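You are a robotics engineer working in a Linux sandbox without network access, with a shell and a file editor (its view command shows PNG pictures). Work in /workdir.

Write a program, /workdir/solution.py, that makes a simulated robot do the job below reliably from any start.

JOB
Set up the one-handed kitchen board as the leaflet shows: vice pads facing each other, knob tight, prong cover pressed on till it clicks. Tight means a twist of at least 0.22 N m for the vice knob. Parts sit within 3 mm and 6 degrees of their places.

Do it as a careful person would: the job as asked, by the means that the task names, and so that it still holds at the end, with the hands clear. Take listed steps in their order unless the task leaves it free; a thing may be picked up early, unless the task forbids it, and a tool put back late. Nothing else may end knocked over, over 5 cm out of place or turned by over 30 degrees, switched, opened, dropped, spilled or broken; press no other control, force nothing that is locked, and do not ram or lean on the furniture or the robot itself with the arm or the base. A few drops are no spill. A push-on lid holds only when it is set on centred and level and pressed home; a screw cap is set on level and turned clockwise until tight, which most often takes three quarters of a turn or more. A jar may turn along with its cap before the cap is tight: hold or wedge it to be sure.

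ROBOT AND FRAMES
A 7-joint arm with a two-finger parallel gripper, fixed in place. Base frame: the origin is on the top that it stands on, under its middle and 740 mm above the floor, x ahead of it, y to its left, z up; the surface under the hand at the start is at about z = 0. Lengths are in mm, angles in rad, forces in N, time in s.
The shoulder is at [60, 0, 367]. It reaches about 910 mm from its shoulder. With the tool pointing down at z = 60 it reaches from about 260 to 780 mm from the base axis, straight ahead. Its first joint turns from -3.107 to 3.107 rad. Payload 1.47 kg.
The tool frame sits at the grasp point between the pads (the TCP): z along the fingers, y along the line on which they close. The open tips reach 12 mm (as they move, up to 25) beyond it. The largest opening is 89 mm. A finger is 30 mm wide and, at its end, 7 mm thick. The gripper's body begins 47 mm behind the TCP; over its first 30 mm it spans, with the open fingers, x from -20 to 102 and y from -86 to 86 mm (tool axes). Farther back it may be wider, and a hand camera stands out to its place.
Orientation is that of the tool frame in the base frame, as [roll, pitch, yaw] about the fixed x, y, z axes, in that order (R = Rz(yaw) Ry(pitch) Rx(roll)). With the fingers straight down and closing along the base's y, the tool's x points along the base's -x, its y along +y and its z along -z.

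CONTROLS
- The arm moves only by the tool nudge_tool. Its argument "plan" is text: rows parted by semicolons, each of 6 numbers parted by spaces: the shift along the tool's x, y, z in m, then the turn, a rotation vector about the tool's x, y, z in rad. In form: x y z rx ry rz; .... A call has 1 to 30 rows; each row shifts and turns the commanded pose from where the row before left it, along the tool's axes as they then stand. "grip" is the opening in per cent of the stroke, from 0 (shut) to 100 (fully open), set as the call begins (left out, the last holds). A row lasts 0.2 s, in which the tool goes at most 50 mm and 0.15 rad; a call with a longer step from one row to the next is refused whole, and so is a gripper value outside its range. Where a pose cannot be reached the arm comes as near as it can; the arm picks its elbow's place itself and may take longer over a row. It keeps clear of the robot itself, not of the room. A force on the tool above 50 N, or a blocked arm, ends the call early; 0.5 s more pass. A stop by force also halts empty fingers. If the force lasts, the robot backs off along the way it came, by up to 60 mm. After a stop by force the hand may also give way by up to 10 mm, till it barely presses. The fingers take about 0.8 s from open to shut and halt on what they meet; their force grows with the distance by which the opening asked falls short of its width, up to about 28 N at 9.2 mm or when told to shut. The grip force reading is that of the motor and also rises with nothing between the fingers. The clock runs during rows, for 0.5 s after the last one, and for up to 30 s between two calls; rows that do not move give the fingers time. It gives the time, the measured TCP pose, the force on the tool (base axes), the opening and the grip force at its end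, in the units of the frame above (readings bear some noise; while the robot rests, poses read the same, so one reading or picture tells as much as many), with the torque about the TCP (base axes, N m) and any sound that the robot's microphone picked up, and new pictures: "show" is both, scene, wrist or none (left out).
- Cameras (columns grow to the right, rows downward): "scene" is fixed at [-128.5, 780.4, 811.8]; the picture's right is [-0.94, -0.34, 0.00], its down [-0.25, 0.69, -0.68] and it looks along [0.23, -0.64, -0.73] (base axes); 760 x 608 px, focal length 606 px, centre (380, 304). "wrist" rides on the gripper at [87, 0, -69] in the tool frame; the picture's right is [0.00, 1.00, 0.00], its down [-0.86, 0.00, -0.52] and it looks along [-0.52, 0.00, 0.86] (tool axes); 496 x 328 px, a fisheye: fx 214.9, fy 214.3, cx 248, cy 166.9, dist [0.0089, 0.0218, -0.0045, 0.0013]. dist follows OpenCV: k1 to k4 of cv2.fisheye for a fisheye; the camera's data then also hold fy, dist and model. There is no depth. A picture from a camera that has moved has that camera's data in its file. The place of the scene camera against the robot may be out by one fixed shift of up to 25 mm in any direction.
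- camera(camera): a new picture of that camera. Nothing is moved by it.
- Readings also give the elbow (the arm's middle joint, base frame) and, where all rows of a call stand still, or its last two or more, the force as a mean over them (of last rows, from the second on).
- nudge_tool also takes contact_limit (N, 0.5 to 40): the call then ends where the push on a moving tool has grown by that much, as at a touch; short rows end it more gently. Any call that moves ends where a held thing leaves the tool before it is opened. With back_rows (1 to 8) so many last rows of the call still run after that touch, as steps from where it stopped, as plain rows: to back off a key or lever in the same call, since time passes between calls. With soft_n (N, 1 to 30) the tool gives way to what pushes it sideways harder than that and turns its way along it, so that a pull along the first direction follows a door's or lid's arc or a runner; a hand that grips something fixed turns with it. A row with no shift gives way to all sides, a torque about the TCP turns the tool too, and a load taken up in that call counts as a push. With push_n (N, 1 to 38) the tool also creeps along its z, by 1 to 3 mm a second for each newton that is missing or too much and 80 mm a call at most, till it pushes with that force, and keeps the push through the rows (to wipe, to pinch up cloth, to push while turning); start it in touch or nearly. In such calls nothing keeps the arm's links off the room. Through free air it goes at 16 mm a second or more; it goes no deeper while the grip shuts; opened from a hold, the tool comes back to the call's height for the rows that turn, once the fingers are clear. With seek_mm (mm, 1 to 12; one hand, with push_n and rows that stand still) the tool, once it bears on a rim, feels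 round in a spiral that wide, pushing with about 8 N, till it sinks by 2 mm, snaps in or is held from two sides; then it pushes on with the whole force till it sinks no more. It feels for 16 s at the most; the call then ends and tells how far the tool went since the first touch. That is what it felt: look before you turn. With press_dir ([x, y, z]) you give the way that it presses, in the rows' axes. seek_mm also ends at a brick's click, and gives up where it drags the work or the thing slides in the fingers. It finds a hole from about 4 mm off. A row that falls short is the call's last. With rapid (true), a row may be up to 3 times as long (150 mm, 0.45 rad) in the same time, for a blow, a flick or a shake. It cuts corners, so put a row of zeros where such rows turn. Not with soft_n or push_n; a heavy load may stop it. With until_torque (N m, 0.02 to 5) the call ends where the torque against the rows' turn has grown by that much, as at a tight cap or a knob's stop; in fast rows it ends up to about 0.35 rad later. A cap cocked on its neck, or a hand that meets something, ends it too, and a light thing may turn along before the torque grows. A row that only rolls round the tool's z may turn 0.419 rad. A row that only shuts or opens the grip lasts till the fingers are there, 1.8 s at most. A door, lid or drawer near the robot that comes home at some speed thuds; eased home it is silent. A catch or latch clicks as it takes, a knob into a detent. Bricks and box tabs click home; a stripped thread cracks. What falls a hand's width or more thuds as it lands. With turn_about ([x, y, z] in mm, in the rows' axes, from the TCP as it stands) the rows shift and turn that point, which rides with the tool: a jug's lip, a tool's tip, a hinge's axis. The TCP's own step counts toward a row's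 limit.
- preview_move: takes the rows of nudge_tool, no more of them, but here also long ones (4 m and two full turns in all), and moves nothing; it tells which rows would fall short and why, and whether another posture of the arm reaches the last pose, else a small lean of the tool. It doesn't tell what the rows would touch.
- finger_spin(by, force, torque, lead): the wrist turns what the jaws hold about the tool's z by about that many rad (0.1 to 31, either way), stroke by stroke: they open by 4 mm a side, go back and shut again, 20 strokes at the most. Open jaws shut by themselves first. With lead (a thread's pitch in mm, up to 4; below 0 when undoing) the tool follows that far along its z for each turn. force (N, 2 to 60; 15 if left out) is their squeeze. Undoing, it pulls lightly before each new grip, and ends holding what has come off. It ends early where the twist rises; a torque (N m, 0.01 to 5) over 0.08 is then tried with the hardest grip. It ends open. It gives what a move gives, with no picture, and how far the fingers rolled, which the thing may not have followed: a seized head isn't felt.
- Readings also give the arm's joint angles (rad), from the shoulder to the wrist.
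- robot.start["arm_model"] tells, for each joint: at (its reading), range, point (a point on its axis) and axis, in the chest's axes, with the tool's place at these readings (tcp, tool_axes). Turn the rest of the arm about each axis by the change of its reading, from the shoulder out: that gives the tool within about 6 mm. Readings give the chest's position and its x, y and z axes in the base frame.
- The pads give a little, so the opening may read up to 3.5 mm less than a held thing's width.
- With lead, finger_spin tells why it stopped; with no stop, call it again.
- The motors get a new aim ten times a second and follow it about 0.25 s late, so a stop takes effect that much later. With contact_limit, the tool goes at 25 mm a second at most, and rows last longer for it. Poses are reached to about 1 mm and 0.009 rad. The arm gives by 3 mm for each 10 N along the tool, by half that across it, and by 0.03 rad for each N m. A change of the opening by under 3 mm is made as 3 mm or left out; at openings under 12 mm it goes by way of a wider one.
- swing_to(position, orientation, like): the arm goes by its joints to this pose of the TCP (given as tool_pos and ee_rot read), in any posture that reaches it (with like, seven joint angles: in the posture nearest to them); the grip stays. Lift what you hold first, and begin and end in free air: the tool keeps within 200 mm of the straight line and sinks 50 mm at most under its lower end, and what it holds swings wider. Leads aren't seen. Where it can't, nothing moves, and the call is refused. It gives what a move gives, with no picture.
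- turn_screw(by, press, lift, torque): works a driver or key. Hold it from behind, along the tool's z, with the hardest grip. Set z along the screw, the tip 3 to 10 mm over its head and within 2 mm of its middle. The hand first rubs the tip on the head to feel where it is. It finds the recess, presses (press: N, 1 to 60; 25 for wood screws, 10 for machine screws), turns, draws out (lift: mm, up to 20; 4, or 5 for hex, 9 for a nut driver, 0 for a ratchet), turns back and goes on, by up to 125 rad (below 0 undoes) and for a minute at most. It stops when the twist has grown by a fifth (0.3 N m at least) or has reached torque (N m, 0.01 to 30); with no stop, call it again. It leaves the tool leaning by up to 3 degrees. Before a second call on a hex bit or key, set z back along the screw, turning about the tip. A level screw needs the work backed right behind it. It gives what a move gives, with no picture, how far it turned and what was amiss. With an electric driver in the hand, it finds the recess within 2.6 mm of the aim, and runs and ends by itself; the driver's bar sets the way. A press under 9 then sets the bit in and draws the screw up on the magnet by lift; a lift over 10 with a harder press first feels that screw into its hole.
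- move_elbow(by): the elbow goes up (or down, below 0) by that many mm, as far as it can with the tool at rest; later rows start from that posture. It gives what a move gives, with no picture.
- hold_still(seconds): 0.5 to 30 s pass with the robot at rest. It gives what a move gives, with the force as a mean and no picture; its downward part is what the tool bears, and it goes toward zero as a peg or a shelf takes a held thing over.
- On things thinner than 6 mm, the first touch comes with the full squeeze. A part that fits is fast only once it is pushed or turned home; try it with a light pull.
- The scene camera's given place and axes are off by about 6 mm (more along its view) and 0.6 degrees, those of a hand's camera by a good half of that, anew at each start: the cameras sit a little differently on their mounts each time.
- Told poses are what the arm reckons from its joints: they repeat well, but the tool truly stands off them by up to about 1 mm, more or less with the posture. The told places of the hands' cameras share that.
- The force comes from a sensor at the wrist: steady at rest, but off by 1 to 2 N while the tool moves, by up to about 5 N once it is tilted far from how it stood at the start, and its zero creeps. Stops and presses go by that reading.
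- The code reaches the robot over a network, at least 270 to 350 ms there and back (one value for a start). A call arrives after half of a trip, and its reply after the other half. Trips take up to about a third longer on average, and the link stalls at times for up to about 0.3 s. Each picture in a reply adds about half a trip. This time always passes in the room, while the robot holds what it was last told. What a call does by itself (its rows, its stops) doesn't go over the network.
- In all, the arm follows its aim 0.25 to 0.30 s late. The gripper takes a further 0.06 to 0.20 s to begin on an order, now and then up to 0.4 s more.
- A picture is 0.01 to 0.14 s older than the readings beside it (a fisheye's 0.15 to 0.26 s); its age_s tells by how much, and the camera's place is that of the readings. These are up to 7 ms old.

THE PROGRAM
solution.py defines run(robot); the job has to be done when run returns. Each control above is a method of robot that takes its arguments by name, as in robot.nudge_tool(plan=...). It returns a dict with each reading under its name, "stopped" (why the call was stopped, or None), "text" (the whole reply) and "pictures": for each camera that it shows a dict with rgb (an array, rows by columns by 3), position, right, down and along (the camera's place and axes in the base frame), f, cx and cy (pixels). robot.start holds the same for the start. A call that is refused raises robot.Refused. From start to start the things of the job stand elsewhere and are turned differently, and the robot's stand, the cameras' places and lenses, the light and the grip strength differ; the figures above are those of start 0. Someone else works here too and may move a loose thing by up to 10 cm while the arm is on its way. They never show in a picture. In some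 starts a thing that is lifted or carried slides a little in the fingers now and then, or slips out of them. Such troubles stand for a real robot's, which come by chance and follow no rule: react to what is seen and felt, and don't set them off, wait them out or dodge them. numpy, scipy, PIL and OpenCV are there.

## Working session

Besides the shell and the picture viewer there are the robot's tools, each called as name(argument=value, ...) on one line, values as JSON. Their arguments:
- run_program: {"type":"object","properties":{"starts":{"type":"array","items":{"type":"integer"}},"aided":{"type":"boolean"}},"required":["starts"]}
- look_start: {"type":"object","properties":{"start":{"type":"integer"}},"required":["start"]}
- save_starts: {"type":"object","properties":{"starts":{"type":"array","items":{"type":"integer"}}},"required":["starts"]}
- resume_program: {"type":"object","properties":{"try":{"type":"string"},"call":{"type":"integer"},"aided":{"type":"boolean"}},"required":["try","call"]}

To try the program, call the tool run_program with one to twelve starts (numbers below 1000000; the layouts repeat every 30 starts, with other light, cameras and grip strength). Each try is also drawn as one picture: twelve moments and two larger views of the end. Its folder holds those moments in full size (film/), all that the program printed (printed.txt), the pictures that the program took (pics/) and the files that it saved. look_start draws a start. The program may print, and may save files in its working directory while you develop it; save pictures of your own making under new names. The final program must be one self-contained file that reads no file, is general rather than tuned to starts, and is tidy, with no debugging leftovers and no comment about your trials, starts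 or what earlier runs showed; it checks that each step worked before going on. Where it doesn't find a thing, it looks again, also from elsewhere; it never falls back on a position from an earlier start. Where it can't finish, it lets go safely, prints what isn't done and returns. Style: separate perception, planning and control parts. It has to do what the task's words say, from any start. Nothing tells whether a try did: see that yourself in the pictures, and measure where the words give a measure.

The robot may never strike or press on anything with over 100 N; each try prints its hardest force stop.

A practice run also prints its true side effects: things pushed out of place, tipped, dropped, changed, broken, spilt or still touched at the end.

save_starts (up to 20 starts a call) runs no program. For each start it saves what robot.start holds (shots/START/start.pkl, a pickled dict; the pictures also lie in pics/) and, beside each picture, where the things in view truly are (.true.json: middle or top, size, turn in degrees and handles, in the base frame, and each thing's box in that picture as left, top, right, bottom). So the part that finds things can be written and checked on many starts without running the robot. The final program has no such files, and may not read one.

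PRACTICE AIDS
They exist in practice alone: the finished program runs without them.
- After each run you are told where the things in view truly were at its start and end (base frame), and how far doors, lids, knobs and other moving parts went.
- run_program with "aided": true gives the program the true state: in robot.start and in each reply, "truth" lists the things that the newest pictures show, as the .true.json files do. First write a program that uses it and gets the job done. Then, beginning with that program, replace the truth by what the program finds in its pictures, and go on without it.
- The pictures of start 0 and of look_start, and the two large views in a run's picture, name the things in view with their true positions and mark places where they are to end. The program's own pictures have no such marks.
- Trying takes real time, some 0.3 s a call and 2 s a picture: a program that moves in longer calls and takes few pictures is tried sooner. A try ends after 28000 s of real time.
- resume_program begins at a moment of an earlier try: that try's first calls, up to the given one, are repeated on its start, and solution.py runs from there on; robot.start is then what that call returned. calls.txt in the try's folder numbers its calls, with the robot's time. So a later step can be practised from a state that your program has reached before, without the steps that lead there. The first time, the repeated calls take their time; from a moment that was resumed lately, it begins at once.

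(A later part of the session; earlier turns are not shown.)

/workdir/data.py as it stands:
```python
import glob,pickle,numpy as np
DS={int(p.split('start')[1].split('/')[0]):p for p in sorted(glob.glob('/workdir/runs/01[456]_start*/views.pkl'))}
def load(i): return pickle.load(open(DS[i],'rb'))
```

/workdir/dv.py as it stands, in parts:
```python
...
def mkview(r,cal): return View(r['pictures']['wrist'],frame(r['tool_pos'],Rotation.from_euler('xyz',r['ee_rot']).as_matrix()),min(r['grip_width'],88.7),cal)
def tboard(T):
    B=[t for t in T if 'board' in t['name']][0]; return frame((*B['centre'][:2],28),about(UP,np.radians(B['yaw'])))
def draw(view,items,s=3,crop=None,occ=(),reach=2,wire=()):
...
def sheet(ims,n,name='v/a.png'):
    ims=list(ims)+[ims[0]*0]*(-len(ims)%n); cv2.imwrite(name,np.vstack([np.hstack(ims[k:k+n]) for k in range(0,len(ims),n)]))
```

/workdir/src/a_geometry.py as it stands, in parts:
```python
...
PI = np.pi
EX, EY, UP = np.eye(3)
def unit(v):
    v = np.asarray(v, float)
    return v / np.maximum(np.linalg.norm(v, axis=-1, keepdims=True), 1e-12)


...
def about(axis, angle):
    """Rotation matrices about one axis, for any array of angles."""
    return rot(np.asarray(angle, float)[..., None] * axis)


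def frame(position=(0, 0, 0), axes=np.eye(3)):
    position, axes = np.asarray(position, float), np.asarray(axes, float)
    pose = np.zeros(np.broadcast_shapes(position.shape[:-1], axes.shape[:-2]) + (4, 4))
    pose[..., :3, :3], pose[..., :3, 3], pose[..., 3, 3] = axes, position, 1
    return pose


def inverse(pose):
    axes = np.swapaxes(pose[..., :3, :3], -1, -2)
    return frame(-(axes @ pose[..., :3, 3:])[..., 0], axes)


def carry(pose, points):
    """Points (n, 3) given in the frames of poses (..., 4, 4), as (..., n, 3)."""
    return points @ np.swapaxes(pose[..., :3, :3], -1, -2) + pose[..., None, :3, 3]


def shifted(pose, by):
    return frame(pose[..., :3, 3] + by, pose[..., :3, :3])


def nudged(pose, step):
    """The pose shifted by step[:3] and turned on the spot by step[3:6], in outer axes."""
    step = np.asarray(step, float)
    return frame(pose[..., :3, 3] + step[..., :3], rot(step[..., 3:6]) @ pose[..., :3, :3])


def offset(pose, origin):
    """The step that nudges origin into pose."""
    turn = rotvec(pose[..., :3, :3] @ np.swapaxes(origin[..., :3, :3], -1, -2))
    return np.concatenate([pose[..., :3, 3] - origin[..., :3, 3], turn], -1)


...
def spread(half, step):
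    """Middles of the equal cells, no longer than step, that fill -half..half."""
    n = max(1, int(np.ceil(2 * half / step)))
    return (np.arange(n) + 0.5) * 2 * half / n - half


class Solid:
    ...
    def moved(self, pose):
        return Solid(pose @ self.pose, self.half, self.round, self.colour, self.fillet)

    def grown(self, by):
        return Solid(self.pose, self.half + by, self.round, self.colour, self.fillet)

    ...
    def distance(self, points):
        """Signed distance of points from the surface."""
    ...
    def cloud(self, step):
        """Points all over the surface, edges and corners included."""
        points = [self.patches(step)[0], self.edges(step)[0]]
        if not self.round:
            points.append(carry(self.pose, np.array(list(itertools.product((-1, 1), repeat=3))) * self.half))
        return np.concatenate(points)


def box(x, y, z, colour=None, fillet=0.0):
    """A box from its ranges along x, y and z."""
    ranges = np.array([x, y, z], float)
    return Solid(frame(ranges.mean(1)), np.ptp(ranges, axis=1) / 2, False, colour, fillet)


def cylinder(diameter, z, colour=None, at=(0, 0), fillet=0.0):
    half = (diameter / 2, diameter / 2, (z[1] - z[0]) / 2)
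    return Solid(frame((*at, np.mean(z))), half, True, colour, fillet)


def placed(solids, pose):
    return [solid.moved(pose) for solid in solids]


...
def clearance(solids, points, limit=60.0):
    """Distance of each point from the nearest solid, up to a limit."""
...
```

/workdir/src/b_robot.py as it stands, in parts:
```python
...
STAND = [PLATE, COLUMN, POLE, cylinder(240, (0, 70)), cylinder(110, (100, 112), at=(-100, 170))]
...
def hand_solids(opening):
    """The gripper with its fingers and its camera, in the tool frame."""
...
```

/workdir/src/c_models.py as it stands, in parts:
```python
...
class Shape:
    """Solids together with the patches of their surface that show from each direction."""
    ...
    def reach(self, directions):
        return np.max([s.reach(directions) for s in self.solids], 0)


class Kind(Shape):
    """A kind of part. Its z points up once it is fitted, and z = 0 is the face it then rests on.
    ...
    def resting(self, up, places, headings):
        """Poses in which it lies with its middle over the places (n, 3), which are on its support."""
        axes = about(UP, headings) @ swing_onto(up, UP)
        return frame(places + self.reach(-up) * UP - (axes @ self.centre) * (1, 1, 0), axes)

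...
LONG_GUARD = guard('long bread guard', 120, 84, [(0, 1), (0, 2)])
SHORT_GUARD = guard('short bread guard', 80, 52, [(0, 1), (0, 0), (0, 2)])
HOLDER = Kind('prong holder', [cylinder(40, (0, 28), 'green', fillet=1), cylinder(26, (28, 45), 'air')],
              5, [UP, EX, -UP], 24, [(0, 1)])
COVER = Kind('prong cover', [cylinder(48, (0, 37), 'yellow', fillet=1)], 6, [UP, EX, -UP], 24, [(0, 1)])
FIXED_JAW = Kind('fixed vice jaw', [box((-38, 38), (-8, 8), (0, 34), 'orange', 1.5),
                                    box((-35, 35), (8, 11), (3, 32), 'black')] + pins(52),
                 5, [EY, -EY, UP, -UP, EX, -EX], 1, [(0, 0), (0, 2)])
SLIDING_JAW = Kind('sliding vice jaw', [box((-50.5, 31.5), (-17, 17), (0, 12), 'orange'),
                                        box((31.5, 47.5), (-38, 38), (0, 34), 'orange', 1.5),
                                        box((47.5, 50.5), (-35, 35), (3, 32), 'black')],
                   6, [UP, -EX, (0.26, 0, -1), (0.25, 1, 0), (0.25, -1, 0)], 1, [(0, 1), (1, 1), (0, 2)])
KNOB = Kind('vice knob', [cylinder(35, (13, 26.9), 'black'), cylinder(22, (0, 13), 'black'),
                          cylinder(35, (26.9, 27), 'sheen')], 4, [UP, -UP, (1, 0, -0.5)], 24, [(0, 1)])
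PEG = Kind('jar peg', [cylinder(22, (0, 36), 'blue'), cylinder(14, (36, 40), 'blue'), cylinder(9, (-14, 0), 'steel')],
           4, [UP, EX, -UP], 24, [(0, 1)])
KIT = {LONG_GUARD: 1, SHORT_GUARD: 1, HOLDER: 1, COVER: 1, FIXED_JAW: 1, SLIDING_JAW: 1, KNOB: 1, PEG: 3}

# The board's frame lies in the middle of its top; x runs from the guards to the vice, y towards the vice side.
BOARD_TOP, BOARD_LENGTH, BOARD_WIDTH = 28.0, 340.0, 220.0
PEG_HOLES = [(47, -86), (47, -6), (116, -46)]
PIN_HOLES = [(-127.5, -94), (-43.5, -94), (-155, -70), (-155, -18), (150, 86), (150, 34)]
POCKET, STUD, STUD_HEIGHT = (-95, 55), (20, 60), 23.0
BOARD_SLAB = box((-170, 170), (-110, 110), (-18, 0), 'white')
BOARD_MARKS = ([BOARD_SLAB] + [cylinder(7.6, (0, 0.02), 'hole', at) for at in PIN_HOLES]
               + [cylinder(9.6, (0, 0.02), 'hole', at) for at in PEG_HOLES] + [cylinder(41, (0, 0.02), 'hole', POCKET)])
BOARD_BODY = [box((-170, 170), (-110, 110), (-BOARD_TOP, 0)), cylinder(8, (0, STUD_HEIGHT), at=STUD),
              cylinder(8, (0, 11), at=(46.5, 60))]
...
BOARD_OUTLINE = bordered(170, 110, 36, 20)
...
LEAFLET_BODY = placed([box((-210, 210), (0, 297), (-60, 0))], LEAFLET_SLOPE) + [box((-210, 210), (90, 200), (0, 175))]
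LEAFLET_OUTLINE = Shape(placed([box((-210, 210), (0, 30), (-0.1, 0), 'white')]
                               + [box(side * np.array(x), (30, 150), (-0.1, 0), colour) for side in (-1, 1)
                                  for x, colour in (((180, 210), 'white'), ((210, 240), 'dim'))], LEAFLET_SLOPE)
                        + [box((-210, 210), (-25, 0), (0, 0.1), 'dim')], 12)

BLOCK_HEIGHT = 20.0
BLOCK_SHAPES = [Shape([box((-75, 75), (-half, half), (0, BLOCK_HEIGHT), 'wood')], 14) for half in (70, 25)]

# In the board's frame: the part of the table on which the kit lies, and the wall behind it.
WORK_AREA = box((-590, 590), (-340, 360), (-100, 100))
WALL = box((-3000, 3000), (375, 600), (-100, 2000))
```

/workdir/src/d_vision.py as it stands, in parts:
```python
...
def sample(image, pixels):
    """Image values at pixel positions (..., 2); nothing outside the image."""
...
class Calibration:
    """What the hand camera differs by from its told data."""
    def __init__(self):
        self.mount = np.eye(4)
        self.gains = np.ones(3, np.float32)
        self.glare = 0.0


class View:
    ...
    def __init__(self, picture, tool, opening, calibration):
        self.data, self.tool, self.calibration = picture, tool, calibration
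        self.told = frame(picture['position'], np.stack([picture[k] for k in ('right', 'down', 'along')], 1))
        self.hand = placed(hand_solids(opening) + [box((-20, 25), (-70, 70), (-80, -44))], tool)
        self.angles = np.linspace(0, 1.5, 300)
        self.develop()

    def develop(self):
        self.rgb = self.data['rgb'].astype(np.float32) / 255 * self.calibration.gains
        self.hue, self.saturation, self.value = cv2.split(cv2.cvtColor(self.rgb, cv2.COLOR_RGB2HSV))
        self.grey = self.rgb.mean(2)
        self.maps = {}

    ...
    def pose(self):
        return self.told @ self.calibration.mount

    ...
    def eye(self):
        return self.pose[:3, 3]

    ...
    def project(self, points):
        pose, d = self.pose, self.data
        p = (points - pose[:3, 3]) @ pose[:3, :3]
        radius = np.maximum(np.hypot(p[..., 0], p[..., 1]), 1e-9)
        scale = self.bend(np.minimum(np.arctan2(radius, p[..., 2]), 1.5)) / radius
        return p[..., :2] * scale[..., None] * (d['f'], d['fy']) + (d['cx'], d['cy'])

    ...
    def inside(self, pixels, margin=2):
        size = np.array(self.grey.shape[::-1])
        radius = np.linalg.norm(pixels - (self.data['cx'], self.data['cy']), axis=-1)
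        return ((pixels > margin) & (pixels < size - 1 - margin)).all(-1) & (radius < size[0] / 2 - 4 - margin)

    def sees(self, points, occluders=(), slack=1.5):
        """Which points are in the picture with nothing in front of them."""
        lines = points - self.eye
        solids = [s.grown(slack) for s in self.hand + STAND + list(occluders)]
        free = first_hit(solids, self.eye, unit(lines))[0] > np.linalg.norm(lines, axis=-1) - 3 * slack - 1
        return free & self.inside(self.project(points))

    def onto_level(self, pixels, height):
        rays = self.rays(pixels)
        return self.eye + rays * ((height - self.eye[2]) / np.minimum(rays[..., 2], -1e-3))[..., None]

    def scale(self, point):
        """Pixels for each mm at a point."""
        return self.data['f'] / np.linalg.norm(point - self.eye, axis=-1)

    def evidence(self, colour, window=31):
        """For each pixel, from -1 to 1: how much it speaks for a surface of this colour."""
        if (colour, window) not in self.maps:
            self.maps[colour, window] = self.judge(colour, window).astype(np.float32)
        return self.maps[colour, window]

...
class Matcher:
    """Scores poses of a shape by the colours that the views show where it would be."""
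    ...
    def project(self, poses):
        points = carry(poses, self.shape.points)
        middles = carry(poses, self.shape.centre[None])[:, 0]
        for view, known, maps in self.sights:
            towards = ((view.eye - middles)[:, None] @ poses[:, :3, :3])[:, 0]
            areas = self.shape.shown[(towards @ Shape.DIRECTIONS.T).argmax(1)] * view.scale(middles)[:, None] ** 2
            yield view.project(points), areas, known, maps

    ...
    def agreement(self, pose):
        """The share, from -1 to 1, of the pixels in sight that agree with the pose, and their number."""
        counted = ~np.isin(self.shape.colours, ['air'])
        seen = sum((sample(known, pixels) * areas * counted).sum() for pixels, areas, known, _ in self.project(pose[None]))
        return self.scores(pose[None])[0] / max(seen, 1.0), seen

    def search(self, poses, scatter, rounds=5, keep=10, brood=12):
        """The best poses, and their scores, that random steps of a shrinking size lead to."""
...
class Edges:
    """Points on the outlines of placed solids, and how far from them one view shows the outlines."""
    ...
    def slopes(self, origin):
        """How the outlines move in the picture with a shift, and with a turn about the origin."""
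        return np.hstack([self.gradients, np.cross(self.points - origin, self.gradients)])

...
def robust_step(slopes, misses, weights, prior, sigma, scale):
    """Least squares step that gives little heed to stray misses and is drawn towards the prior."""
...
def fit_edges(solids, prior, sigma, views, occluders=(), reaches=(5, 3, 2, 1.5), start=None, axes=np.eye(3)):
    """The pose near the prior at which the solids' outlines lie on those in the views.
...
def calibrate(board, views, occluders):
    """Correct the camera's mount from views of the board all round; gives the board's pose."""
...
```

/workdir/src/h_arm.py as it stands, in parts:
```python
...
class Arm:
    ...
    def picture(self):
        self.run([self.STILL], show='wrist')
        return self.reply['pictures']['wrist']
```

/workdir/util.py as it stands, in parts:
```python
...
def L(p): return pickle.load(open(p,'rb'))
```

```bash
cd /workdir && python - <<'E'
s=open('src/d_vision.py').read()
s=s.replace('''        self.mount = np.eye(4)
''','''        self.nominal, self.mount = None, np.eye(4)
''')
s=s.replace('''        self.data, self.tool, self.calibration = picture, tool, calibration
        self.told = frame(picture['position'], np.stack([picture[k] for k in ('right', 'down', 'along')], 1))
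        self.hand = placed(hand_solids(opening) + [box((-20, 25), (-70, 70), (-80, -44))], tool)
''','''        self.data, self.calibration = picture, calibration
        axes = Rotation.from_matrix(np.stack([picture[k] for k in ('right', 'down', 'along')], 1)).as_matrix()
        if calibration.nominal is None:
            calibration.nominal = inverse(tool) @ frame(picture['position'], axes)
        # The camera's axes are told more finely than the tool's; the arm is steered by the tool's position.
        self.tool = frame(tool[:3, 3], axes @ calibration.nominal[:3, :3].T)
        self.hand = placed(hand_solids(opening) + [box((-20, 25), (-70, 70), (-80, -44))], self.tool)
''')
s=s.replace("return self.told @ self.calibration.mount","return self.tool @ self.calibration.nominal @ self.calibration.mount")
open('src/d_vision.py','w').write(s)
s=open('src/c_models.py').read()
s=s.replace("[(47, -86), (47, -6), (116, -46)]","[(47, -86.8), (47, -7.2), (116, -47)]").replace("[(-127.5, -94), (-43.5, -94), (-155, -70), (-155, -18), (150, 86), (150, 34)]","[(-127, -94), (-43, -94), (-155, -71), (-155, -19), (150, 86), (150, 34)]").replace("cylinder(7.6,","cylinder(7.8,").replace("cylinder(9.6,","cylinder(9.8,")
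s=s.replace("""KIT = {LONG_GUARD: 1, SHORT_GUARD: 1, HOLDER: 1, COVER: 1, FIXED_JAW: 1, SLIDING_JAW: 1, KNOB: 1, PEG: 3}
""","""LARGE_BLOCK, SMALL_BLOCK = (Kind('parts block', [box((-75, 75), (-half, half), (0, 20), 'wood')], 14, [UP], 2, [])
                            for half in (70, 25))
KIT = {LARGE_BLOCK: 1, SMALL_BLOCK: 1, LONG_GUARD: 1, SHORT_GUARD: 1, HOLDER: 1, COVER: 1, FIXED_JAW: 1,
       SLIDING_JAW: 1, PEG: 3, KNOB: 1}
""")
s=s.replace("""BLOCK_HEIGHT = 20.0
BLOCK_SHAPES = [Shape([box((-75, 75), (-half, half), (0, BLOCK_HEIGHT), 'wood')], 14) for half in (70, 25)]

""","")
open('src/c_models.py','w').write(s)
E
cat > src/e_world.py <<'E'
# =============================================================================
# Perception: what lies where
# =============================================================================

FLAT = np.array([20, 20, 0.3, 0.002, 0.002, 0.3])
LOOSE = np.array([20, 20, 4, 0.1, 0.1, 0.3])


class Thing:
    """A part or a block. Once it is fitted, seat is its pose on the board."""

    def __init__(self, kind, pose, score=0.0):
        self.kind, self.pose, self.score, self.seat = kind, pose, score, None

    @property
    def solids(self):
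        return placed(self.kind.solids, self.pose)

    @property
    def middle(self):
        return self.kind.middle(self.pose)


def nearest_views(views, point, count, occluders=()):
    """The views that show a point best."""
    around = point + np.array([(0, 0, 0), (15, 0, 0), (-15, 0, 0), (0, 15, 0), (0, -15, 0)])
    merit = np.array([view.sees(around, occluders).mean() * view.scale(point) for view in views])
    return [views[k] for k in np.argsort(-merit)[:count] if merit[k] > 0]


def gather(places, radius):
    """Means of the groups of places that lie close together, the largest group first."""
    places, groups = np.array(places).reshape(-1, 3), []
    while len(places):
        near = np.linalg.norm(places[:, None] - places, axis=-1) < radius
        group = near[near.sum(1).argmax()]
        groups.append(places[group].mean(0))
        places = places[~group]
    return groups


class World:
    """The board, the leaflet and the loose things as they were last seen."""

    def __init__(self):
        self.calibration = Calibration()
        self.board = self.leaflet = None
        self.things = []

    def of_kind(self, kind):
        return [thing for thing in self.things if thing.kind is kind]

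    def missing(self):
        return [kind for kind, count in KIT.items() if len(self.of_kind(kind)) < count]

    def backdrop(self):
        leaflet = [] if self.leaflet is None else placed(LEAFLET_BODY, self.leaflet)
        return leaflet + [WALL.moved(self.board)]

    def solids(self, without=()):
        """Everything that stands in the hand's way."""
        things = [s for thing in self.things if thing not in without for s in thing.solids]
        return things + placed(BOARD_BODY, self.board) + self.backdrop()

    def occluders(self, without=()):
        things = [s for thing in self.things if thing not in without for s in thing.solids if s.colour != 'air']
        return things + self.backdrop()

    def support(self, places):
        """The height of the table, board or block under places."""
        height = np.zeros(places.shape[:-1])
        blocks = [thing.solids[0] for thing in self.things if not thing.kind.grips]
        for solid in blocks + [BOARD_BODY[0].moved(self.board)]:
            over = solid.distance(places * (1, 1, 0) + solid.pose[2, 3] * UP) < 0
            height = np.where(over, solid.reach(UP), height)
        return height

    def in_work_area(self, places):
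        return WORK_AREA.moved(self.board).distance(places) < 0

    def set_board(self, pose):
        self.board = pose
        for thing in self.things:
            if thing.seat is not None:
                thing.pose = pose @ thing.seat

    # ---- board and leaflet

    def find_board(self, views):
        """Search the views for a white rectangle of the board's size with the board's holes."""
        rng = np.random.default_rng(2)
        centre = np.array([250, 0, BOARD_TOP])
        matcher = Matcher(BOARD_OUTLINE, views, centre, [], span=2000)
        n = 2500
        radius, bearing = rng.uniform(130, 650, n), rng.uniform(-2.2, 1.7, n)
        poses = frame(np.stack([60 + radius * np.cos(bearing), radius * np.sin(bearing), np.full(n, BOARD_TOP)], 1),
                      about(UP, rng.uniform(0, PI, n)))
        scores, best = matcher.scores(poses), (0.0, None)
        for _ in range(4):
            top = poses[scores.argmax()]
            group = np.linalg.norm(poses[:, :3, 3] - top[:3, 3], axis=1) < 110
            pose, _ = matcher.search(poses[group], np.array([25, 25, 0, 0, 0, 0.2]), rounds=7, keep=6)
            scores[group] = -np.inf
            near = nearest_views(views, pose[:3, 3], 5)
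            for turned in pose @ frame(axes=about(UP, [0, PI])) if near else ():
                fitted, quality = fit_edges(BOARD_MARKS, turned, FLAT, near, reaches=(8, 5, 3, 2))
                best = max(best, (quality, fitted), key=lambda entry: entry[0])
            if best[0] > 0.7:
                break
        if best[0] > 0.5:
            self.set_board(best[1])
        return best[0] > 0.5

    def balance_colours(self, views):
        """Set the camera's colour gains so that the board is white."""
        spots = carry(self.board, np.array([(x, y, 0.0) for x in (-120, -50, 0, 90) for y in (-30, 10, 95)]))
        colours = np.concatenate([sample(v.rgb, v.project(spots[v.sees(spots)])) for v in views])
        white = np.median(colours / colours.mean(1, keepdims=True), 0)
        self.calibration.gains = (self.calibration.gains / white).astype(np.float32)
        for view in views:
            view.develop()

    def track_board(self, views, held=(), reaches=(6, 3, 2, 1.5)):
        """Fit the board anew to close views; False where it is not found near its last place."""
        occluders = self.occluders() + list(held)
        pose, quality = fit_edges(BOARD_MARKS, self.board, (10, 10, 0.2, 0.001, 0.001, 0.05), views, occluders, reaches)
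        if quality > 0.7:
            self.set_board(pose)
        return quality > 0.7

    def find_leaflet(self, views):
        """Search behind the board for the leaflet's lower edge and sides."""
        rng = np.random.default_rng(3)
        guess = self.board @ frame((0, 150, -BOARD_TOP)) if self.leaflet is None else self.leaflet
        views = nearest_views(views, guess[:3, 3], 6)
        matcher = Matcher(LEAFLET_OUTLINE, views, guess[:3, 3], [BOARD_SLAB.moved(self.board)], span=450)
        steps = rng.uniform(-1, 1, (400, 3)) * (130, 60, 0.2)
        poses = guess @ frame(steps * (1, 1, 0), about(UP, steps[:, 2]))
        pose, _ = matcher.search(poses, np.array([15, 15, 0, 0, 0, 0.04]), rounds=6)
        found = matcher.agreement(pose)[0] > 0.3
        if found or self.leaflet is None:
            self.leaflet = pose if found else guess
        return found

    # ---- loose things

    def colour_spots(self, colour, views):
        """Places in the work area at which the views show blobs of a colour that no known thing explains."""
        known = [s.grown(4) for s in self.occluders() if s.colour in (colour, None)]
        largest = max(kind.radius for kind in KIT if kind.colour == colour)
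        places = []
        for view in views:
            _, _, stats, centroids = cv2.connectedComponentsWithStats((view.evidence(colour) > 0).astype(np.uint8))
            pixels, areas = centroids[1:], stats[1:, cv2.CC_STAT_AREA]
            spots = view.onto_level(pixels, 20.0)
            spots = view.onto_level(pixels, 20.0 + self.support(spots))
            areas = areas / view.scale(spots) ** 2
            places += list(spots[(areas > largest ** 2 / 25) & (areas < 4 * largest ** 2) & self.in_work_area(spots)
                                 & view.sees(spots, known, 0.5)])
        return gather(places, 0.6 * largest)

    def dark_spots(self, views, count=3):
        """The places that look most like a dark round thing."""
        x, y = np.meshgrid(spread(WORK_AREA.half[0], 4), spread(WORK_AREA.half[1], 4))
        places = carry(self.board @ WORK_AREA.pose, np.stack([x.ravel(), y.ravel(), 0 * x.ravel()], 1))
        places[:, 2] = self.support(places) + 22
        known = self.occluders()
        places = places[clearance(known + STAND + placed(BOARD_MARKS[-1:], shifted(self.board, 22 * UP)), places, 20) > 12]
        ring = about(UP, np.arange(12) * PI / 6)[:, :, 0]
        total, weight = np.zeros(len(places)), np.full(len(places), 0.1)
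        for view in views:
            seen = np.nonzero(view.inside(view.project(places), 8) & (view.scale(places) > 0.27))[0]
            seen = seen[view.sees(places[seen], known, 6)]
            grey = np.log(view.value + 0.03)
            shades = [sample(grey, view.project(places[seen, None] + r * ring)) for r in (12, 15, 18, 26)]
            contrast = np.sort(np.minimum(shades[3] - np.minimum.reduce(shades[:3]), 0.4), 1)[:, 1:6].mean(1)
            dark = sample(view.value, view.project(places[seen])) < 0.5 * np.percentile(view.value, 97)
            total[seen] += np.where(dark, contrast, -0.2) * view.scale(places[seen]) ** 2
            weight[seen] += view.scale(places[seen]) ** 2
        merit, spots = total / weight, []
        while len(spots) < count and merit.max() > 0.02:
            spots.append(places[merit.argmax()])
            merit[np.linalg.norm(places - spots[-1], axis=1) < 35] = 0
        return spots

    def identify(self, kinds, place, views, without=()):
        """The thing, of one of the kinds and lying in any way, that best explains the views at a place."""
        occluders = self.occluders(without) + [BOARD_SLAB.moved(self.board)]
        views = nearest_views(views, place, 4, occluders)
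        spots = place + np.array([(0, 0, 0), (12, 0, 0), (-12, 0, 0), (0, 12, 0), (0, -12, 0)])
        best = None
        for kind, height in itertools.product(kinds, np.unique(self.support(spots).round())):
            matcher = Matcher(kind, views, np.r_[place[:2], height + 18], occluders)
            for rank, up in enumerate(kind.rests):
                upright = kind.round and abs(up[2]) > 0.99
                scatter = np.array([1, 1, 0, 0, 0, 0 if upright else 0.02])
                headings = np.zeros(1) if upright else np.arange(36) * PI / 18
                poses = kind.resting(up, np.r_[place[:2], height], headings)
                pose, score = matcher.search(poses, scatter * 0.25 * max(kind.radius, 35), keep=8, brood=10)
                if not upright:
                    body = pose @ kind.solids[0].pose
                    turned = nudged(body, PI * np.r_[0, 0, 0, UP]) @ inverse(kind.solids[0].pose)
                    pose, score = max((matcher.search(p[None], scatter * 1.5, rounds=3, keep=3) for p in (pose, turned)),
                                      key=lambda entry: entry[1])
                score -= abs(score) * 0.02 * rank
                if best is None or score > best.score:
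                    best = Thing(kind, pose, score)
                    best.agreement, best.pixels = matcher.agreement(pose)
        return best

    def detect(self, views):
        """Add the missing things that the views show."""
        for colour in dict.fromkeys(kind.colour for kind in self.missing()):
            spots = self.dark_spots(views) if colour == 'black' else self.colour_spots(colour, views)[:8]
            kinds = [kind for kind in self.missing() if kind.colour == colour]
            found = [self.identify(kinds, spot, views) for spot in spots]
            found = [t for t in found if t.agreement > (0.1 if colour == 'black' else 0.4) and t.pixels > 40]
            if colour != 'black':
                found.sort(key=lambda thing: -thing.agreement)
            for thing in found:
                others = [s for t in self.things for s in t.solids]
                if thing.kind in self.missing() and (clearance(others, carry(thing.pose, thing.kind.points)) < 1).mean() < 0.2:
                    self.things.append(thing)

    def refine(self, thing, views):
        """Fit a loose thing closely to views from several sides; gives the share of its outline that fits."""
        kind, occluders = thing.kind, self.occluders([thing]) + [BOARD_SLAB.moved(self.board)]
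        centred = placed(kind.solids, frame(-kind.centre))
        prior = thing.pose @ frame(kind.centre)
        flat, quality = fit_edges(centred, prior, FLAT, views, occluders)
        if len(views) > 1:
            free, free_quality = fit_edges(centred, prior, LOOSE, views, occluders)
            if free_quality > quality + 0.08:
                flat, quality = free, free_quality
        thing.pose = flat @ frame(-kind.centre)
        return quality


E
cat > t2.py <<'E'
from dv import *
def terr(th,T):
    c=[t for t in T if t['name']==th.kind.name]
    P=carry(th.pose,th.kind.cloud); lo,hi=th.kind.cloud.min(0),th.kind.cloud.max(0); m=carry(th.pose,((lo+hi)/2)[None])[0]
    if not c: return m*0+99,None
    t=min(c,key=lambda t:np.linalg.norm(m-t['centre'])); return m-t['centre'],t
if __name__=='__main__':
  for i in ([int(a) for a in sys.argv[1:]] or sorted(DS)):
    V,T=load(i); w=World(); sv=[mkview(r,w.calibration) for r in V if r['tag']=='survey']; bv=[mkview(r,w.calibration) for r in V if r['tag']=='board']
    t=time.time(); ok=w.find_board(sv); t1=time.time()-t
    if not ok: print(i,'NO BOARD'); continue
    w.balance_colours(sv+bv); lf=w.find_leaflet(sv)
    Lt=[t for t in T if 'leaflet' in t['name']][0]; le=carry(inverse(w.leaflet),np.array([Lt['centre']]))[0][:2]
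    B,q=calibrate(w.board,bv+nearest_views(sv,w.board[:3,3],4),[]); w.set_board(B)
    t=time.time(); w.detect(sv+bv); t2=time.time()-t; out=[]
    for th in w.things:
        e,tt=terr(th,T); up=th.pose[2,:3]; tilt=np.degrees(np.arccos(np.clip(up[2],-1,1)))
        if np.linalg.norm(e)>5 or abs(tilt-(tt['tilt'] if tt else 0))>10 or th.agreement<.5: out.append('%s %s up%s a%.2f'%(th.kind.name,e.round(),up.round(1),th.agreement))
    print(i,'B',offset(w.board,tboard(T))[:2].round(1),'L',lf,le.round(),round(np.degrees(np.arctan2(w.leaflet[1,0],w.leaflet[0,0]))-Lt['yaw']),'t %.1f %.1f'%(t1,t2),'missing',[k.name for k in w.missing()],out)
E
python t2.py
```

```text
0 B [-0.5 -0. ] L True [-7. 96.] 0 t 4.3 11.0 missing [] ['prong holder [ 4.  7. -3.] up[1. 0. 0.] a0.92', 'prong cover [ 0. -1.  5.] up[1. 0. 0.] a0.73', 'vice knob [-262.  290.    8.] up[ 0.9  0.  -0.4] a0.97']
2 B [-0.8  0.7] L True [-3. 88.] -1 t 3.0 9.7 missing ['fixed vice jaw'] ['long bread guard [-4.  4. -4.] up[0. 0. 1.] a0.85', 'prong holder [-10.  -0.  -3.] up[1. 0. 0.] a0.73']
3 B [ 0.1 -0. ] L True [ -1. 100.] 0 t 2.2 10.6 missing [] ['prong holder [ 6.  5. -3.] up[1. 0. 0.] a0.83']
4 B [-0.1 -0.2] L True [ 1. 91.] 0 t 2.4 10.3 missing ['fixed vice jaw'] ['prong holder [-7.  5. -3.] up[1. 0. 0.] a0.69', 'sliding vice jaw [-6.  6. -8.] up[ 0.3  0.  -1. ] a0.79']
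5 B [-0.   0.3] L True [  3. 102.] 1 t 2.4 12.1 missing [] ['prong holder [ 7.  3. -3.] up[1. 0. 0.] a0.68', 'vice knob [ 0. -1. -0.] up[ 0.  0. -1.] a0.95']
6 B [-0.  -0.2] L True [ 4. 97.] 0 t 2.2 9.7 missing [] ['prong holder [ 7. -1. -3.] up[1. 0. 0.] a0.74']
9 B [-0.1 -0. ] L True [ -4. 103.] 0 t 5.8 10.2 missing ['fixed vice jaw'] ['parts block [-3. -4.  0.] up[0. 0. 1.] a0.81', 'prong holder [ 3.  7. -3.] up[1. 0. 0.] a0.89', 'prong cover [-2.  0.  5.] up[1. 0. 0.] a0.78']
10 B [-0.2 -0. ] L True [ 1. 98.] 0 t 3.9 11.6 missing [] ['parts block [-3.  5.  0.] up[0. 0. 1.] a0.70', 'prong holder [ 5.  5. -3.] up[1. 0. 0.] a0.81']
12 B [0.4 0.5] L True [-2. 97.] 0 t 3.9 11.8 missing [] ['prong holder [ 7.  3. -3.] up[1. 0. 0.] a0.67', 'fixed vice jaw [-14.   1.  -0.] up[ 0. -1.  0.] a0.67']
13 B [ 0.  -0.1] L True [-6. 96.] 0 t 2.6 10.2 missing [] ['prong holder [-3. -7. -3.] up[1. 0. 0.] a0.74', 'sliding vice jaw [ 3.  5. 34.] up[-1.  0.  0.] a0.76', 'fixed vice jaw [ 12. -10.  -0.] up[ 0. -1.  0.] a0.68', 'vice knob [ 23. 474.  -0.] up[0. 0. 1.] a0.57']
16 B [ 0.1 -0.2] L True [ 1. 99.] -1 t 3.7 13.1 missing [] ['long bread guard [-1.  6. -4.] up[0. 0. 1.] a0.83', 'prong holder [10. -2. -3.] up[1. 0. 0.] a0.83', 'sliding vice jaw [-6.  5. -8.] up[ 0.3  0.  -1. ] a0.80', 'vice knob [-15. 415.  -0.] up[0. 0. 1.] a0.75']
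17 B [-0.4  0.1] L True [-4. 95.] 0 t 2.4 9.8 missing [] ['parts block [ 5. -3.  0.] up[0. 0. 1.] a0.81', 'prong holder [-0. -6. -3.] up[1. 0. 0.] a0.76', 'vice knob [ 6. 11.  8.] up[ 0.9  0.  -0.4] a0.92']
18 B [-0.4 -0.4] L True [-2. 96.] 0 t 2.4 10.5 missing [] ['prong holder [ 6. -0. -3.] up[1. 0. 0.] a0.75', 'vice knob [18.  6.  8.] up[ 0.9  0.  -0.4] a0.79']
19 B [-0.6 -0.9] L True [ 0. 94.] 0 t 4.0 11.3 missing [] ['prong holder [-2. -9. -3.] up[1. 0. 0.] a0.71', 'fixed vice jaw [13.  5. -0.] up[ 0. -1.  0.] a0.51']
20 B [-0.2  0.1] L True [ 4. 93.] 0 t 4.1 11.5 missing [] ['parts block [3. 8. 0.] up[0. 0. 1.] a0.81', 'short bread guard [11. -5.  0.] up[0. 1. 0.] a0.82', 'prong holder [ 4. -4. -3.] up[1. 0. 0.] a0.77', 'vice knob [ 4.  8. -0.] up[0. 0. 1.] a0.91']
21 B [-0.2 -0.5] L True [ 3. 97.] -1 t 4.0 14.0 missing [] ['prong holder [ 6. -1. -3.] up[1. 0. 0.] a0.74', 'prong cover [-1. -3.  5.] up[1. 0. 0.] a0.83']
22 B [-0.1 -0.1] L True [-0. 96.] -1 t 4.0 11.6 missing [] ['parts block [ 1. 13.  0.] up[0. 0. 1.] a0.82', 'prong holder [ 6.  4. -3.] up[1. 0. 0.] a0.80']
29 B [0.3 0.1] L True [-6. 93.] 0 t 4.4 13.1 missing [] ['prong holder [ 5. -2. -3.] up[1. 0. 0.] a0.80', 'vice knob [ 1. -4. -0.] up[ 0.  0. -1.] a0.97']
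```

```bash
cd /workdir && cat > t3.py <<'E'
from dv import *
cal=Calibration()
R={n:[L(f'runs/007_start7/{n}{k}.pkl') for k in ['0','1','2','3','h0','h1']] for n in ['LG','FJ','PH','PC','SJ','K','P']}
S={n:[mkview(r,cal) for r in R[n]] for n in R}
side={n:mkview(L(f'runs/008_start7/{n}.pkl'),cal) for n in ['LG','PH','P','P2','K','B0','B1','B2']}
B0=frame((290,40,28),about(UP,-PI/2))
B,q=calibrate(B0,[side[k] for k in('B0','B1','B2')]+S['K'][:4]+[mkview(L('runs/010_start7/LG0.pkl'),cal)],[]); print(q,offset(B,B0),offset(cal.mount,np.eye(4)))
w=World(); w.calibration=cal; w.board=B; w.balance_colours([side['B0'],side['B1']]); [v.develop() for n in S for v in S[n]]; [v.develop() for v in side.values()]
M={'LG':(LONG_GUARD,lambda p:[box((-p[0],p[0]),(-p[1],p[1]),(p[2],p[3]),'red',1.5)],[60,6,0,20]),
'PH':(HOLDER,lambda p:[cylinder(p[0],(p[1],p[2]),'green',fillet=1)],[40,0,26]),
'PC':(COVER,lambda p:[cylinder(p[0],(p[1],p[2]),'yellow',fillet=.5)],[48,0,37]),
'FJ':(FIXED_JAW,lambda p:[box((-p[0],p[0]),(p[1],p[2]),(0,p[3]),'orange',1.5)],[38,-8,8,34]),
'SJ':(SLIDING_JAW,lambda p:[box((p[0],p[1]),(-p[2],p[2]),(0,p[3]),'orange'),box((p[1],47.5),(-p[4],p[4]),(0,p[5]),'orange',1.5),box((47.5,50.5),(-p[6],p[6]),(p[7],p[8]),'black')],[-50.5,31.5,17,12,38,34,35,3,32]),
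'K':(KNOB,lambda p:[cylinder(p[0],(p[1],p[2]-.1),'black'),cylinder(p[3],(0,p[1]),'black'),cylinder(p[0],(p[2]-.1,p[2]),'sheen')],[35,13,27,22]),
'P':(PEG,lambda p:[cylinder(p[0],(p[1],p[2]),'blue'),cylinder(p[3],(p[2],p[4]),'blue')],[22,0,36,14,40])}
ims=[]
for n,(kind,f,p) in M.items():
    p=np.array(p,float); vs=S[n][:4]+([side[n]] if n in side else [])
    t=min([t for t in R[n][0]['truth'] if t['name']==kind.name],key=lambda t:np.linalg.norm(np.array(t['centre'])-R[n][0]['tool_pos']))
    m=Matcher(kind,vs,np.array(t['centre']),[]); P,_=m.search(kind.resting(kind.rests[n=='FJ' and 1 or 0]*(-1 if n=='FJ' else 1)*(1 if n!='FJ' else -1) if n!='FJ' else -EY,np.r_[t['centre'][:2],0],np.arange(72)*PI/36),np.array([4,4,0,0,0,.05]))
    for it in range(5):
        P,q=fit_edges(f(p),P,FLAT*[1,1,.1,1,1,1],vs,reaches=(4,2) if it==0 else (2,))
        A=[];y=[];W=[]
        for v in vs:
            so=placed(f(p),P); e=Edges(so,v,[],3 if it<2 else 2); own=np.argmin([abs(s.distance(e.points))+(s.colour!=e.colours)*9 for s in so],0); o=unit(e.gradients); g=np.linalg.norm(e.gradients,axis=1)
            r=lambda pp:np.array([s.reach(o) for s in placed(f(pp),P)])[own,np.arange(len(o))]
            A.append(np.c_[np.array([(r(p+d)-r(p))*g*100 for d in np.eye(len(p))*.01]).T,e.slopes(P[:3,3])[:,[0,1,5]]]); y.append(e.misses); W.append(e.weights)
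        p+=robust_step(np.vstack(A),np.concatenate(y),np.concatenate(W),np.zeros(len(p)+3),np.r_[np.ones(len(p))*3,5,5,.05],.5)[:len(p)]
    print(n,p.round(1),'q %.2f'%q,P[:3,3].round(1),t['centre'])
    ims+=[draw(v,[placed(f(p),P)],3,(kind.middle(P),150),wire=placed([s for s in kind.solids if s.colour in('steel','air')],P)) for v in (vs[0],vs[-1])]
sheet(ims,5)
E
python t3.py
```

```text
0.9526723400257273 [ 0.166 -0.024 -0.295 -0.001 -0.001 -0.   ] [-5.278 -2.377 -1.282 -0.001  0.002 -0.002]
LG [59.7  5.9  0.5 19.9] q 0.98 [136.2 461.3  13. ] [136.0, 461.0, 17.0]
PH [39.7  0.7 26.9] q 0.80 [184.4 575.    0. ] [184.0, 575.0, 23.0]
PC [47.3 -0.  36.5] q 1.00 [366.9 459.3  -0. ] [367.0, 459.0, 19.0]
FJ [37.8 -7.9  8.3 33.4] q 0.94 [436.7 377.5  11. ] [431.0, 369.0, 10.0]
SJ [-48.   30.4  16.9  11.8  38.   30.   34.8   3.   31.9] q 0.22 [ 442.6 -284.2   -0. ] [437.0, -272.0, 17.0]
K [35.3 13.1 26.9 23.6] q 0.85 [ 302.3 -211.8   -0. ] [302.0, -212.0, 14.0]
P [21.7 -0.2 35.9 16.  39.2] q 0.88 [ 236.4 -395.4   14. ] [237.0, -395.0, 27.0]
```

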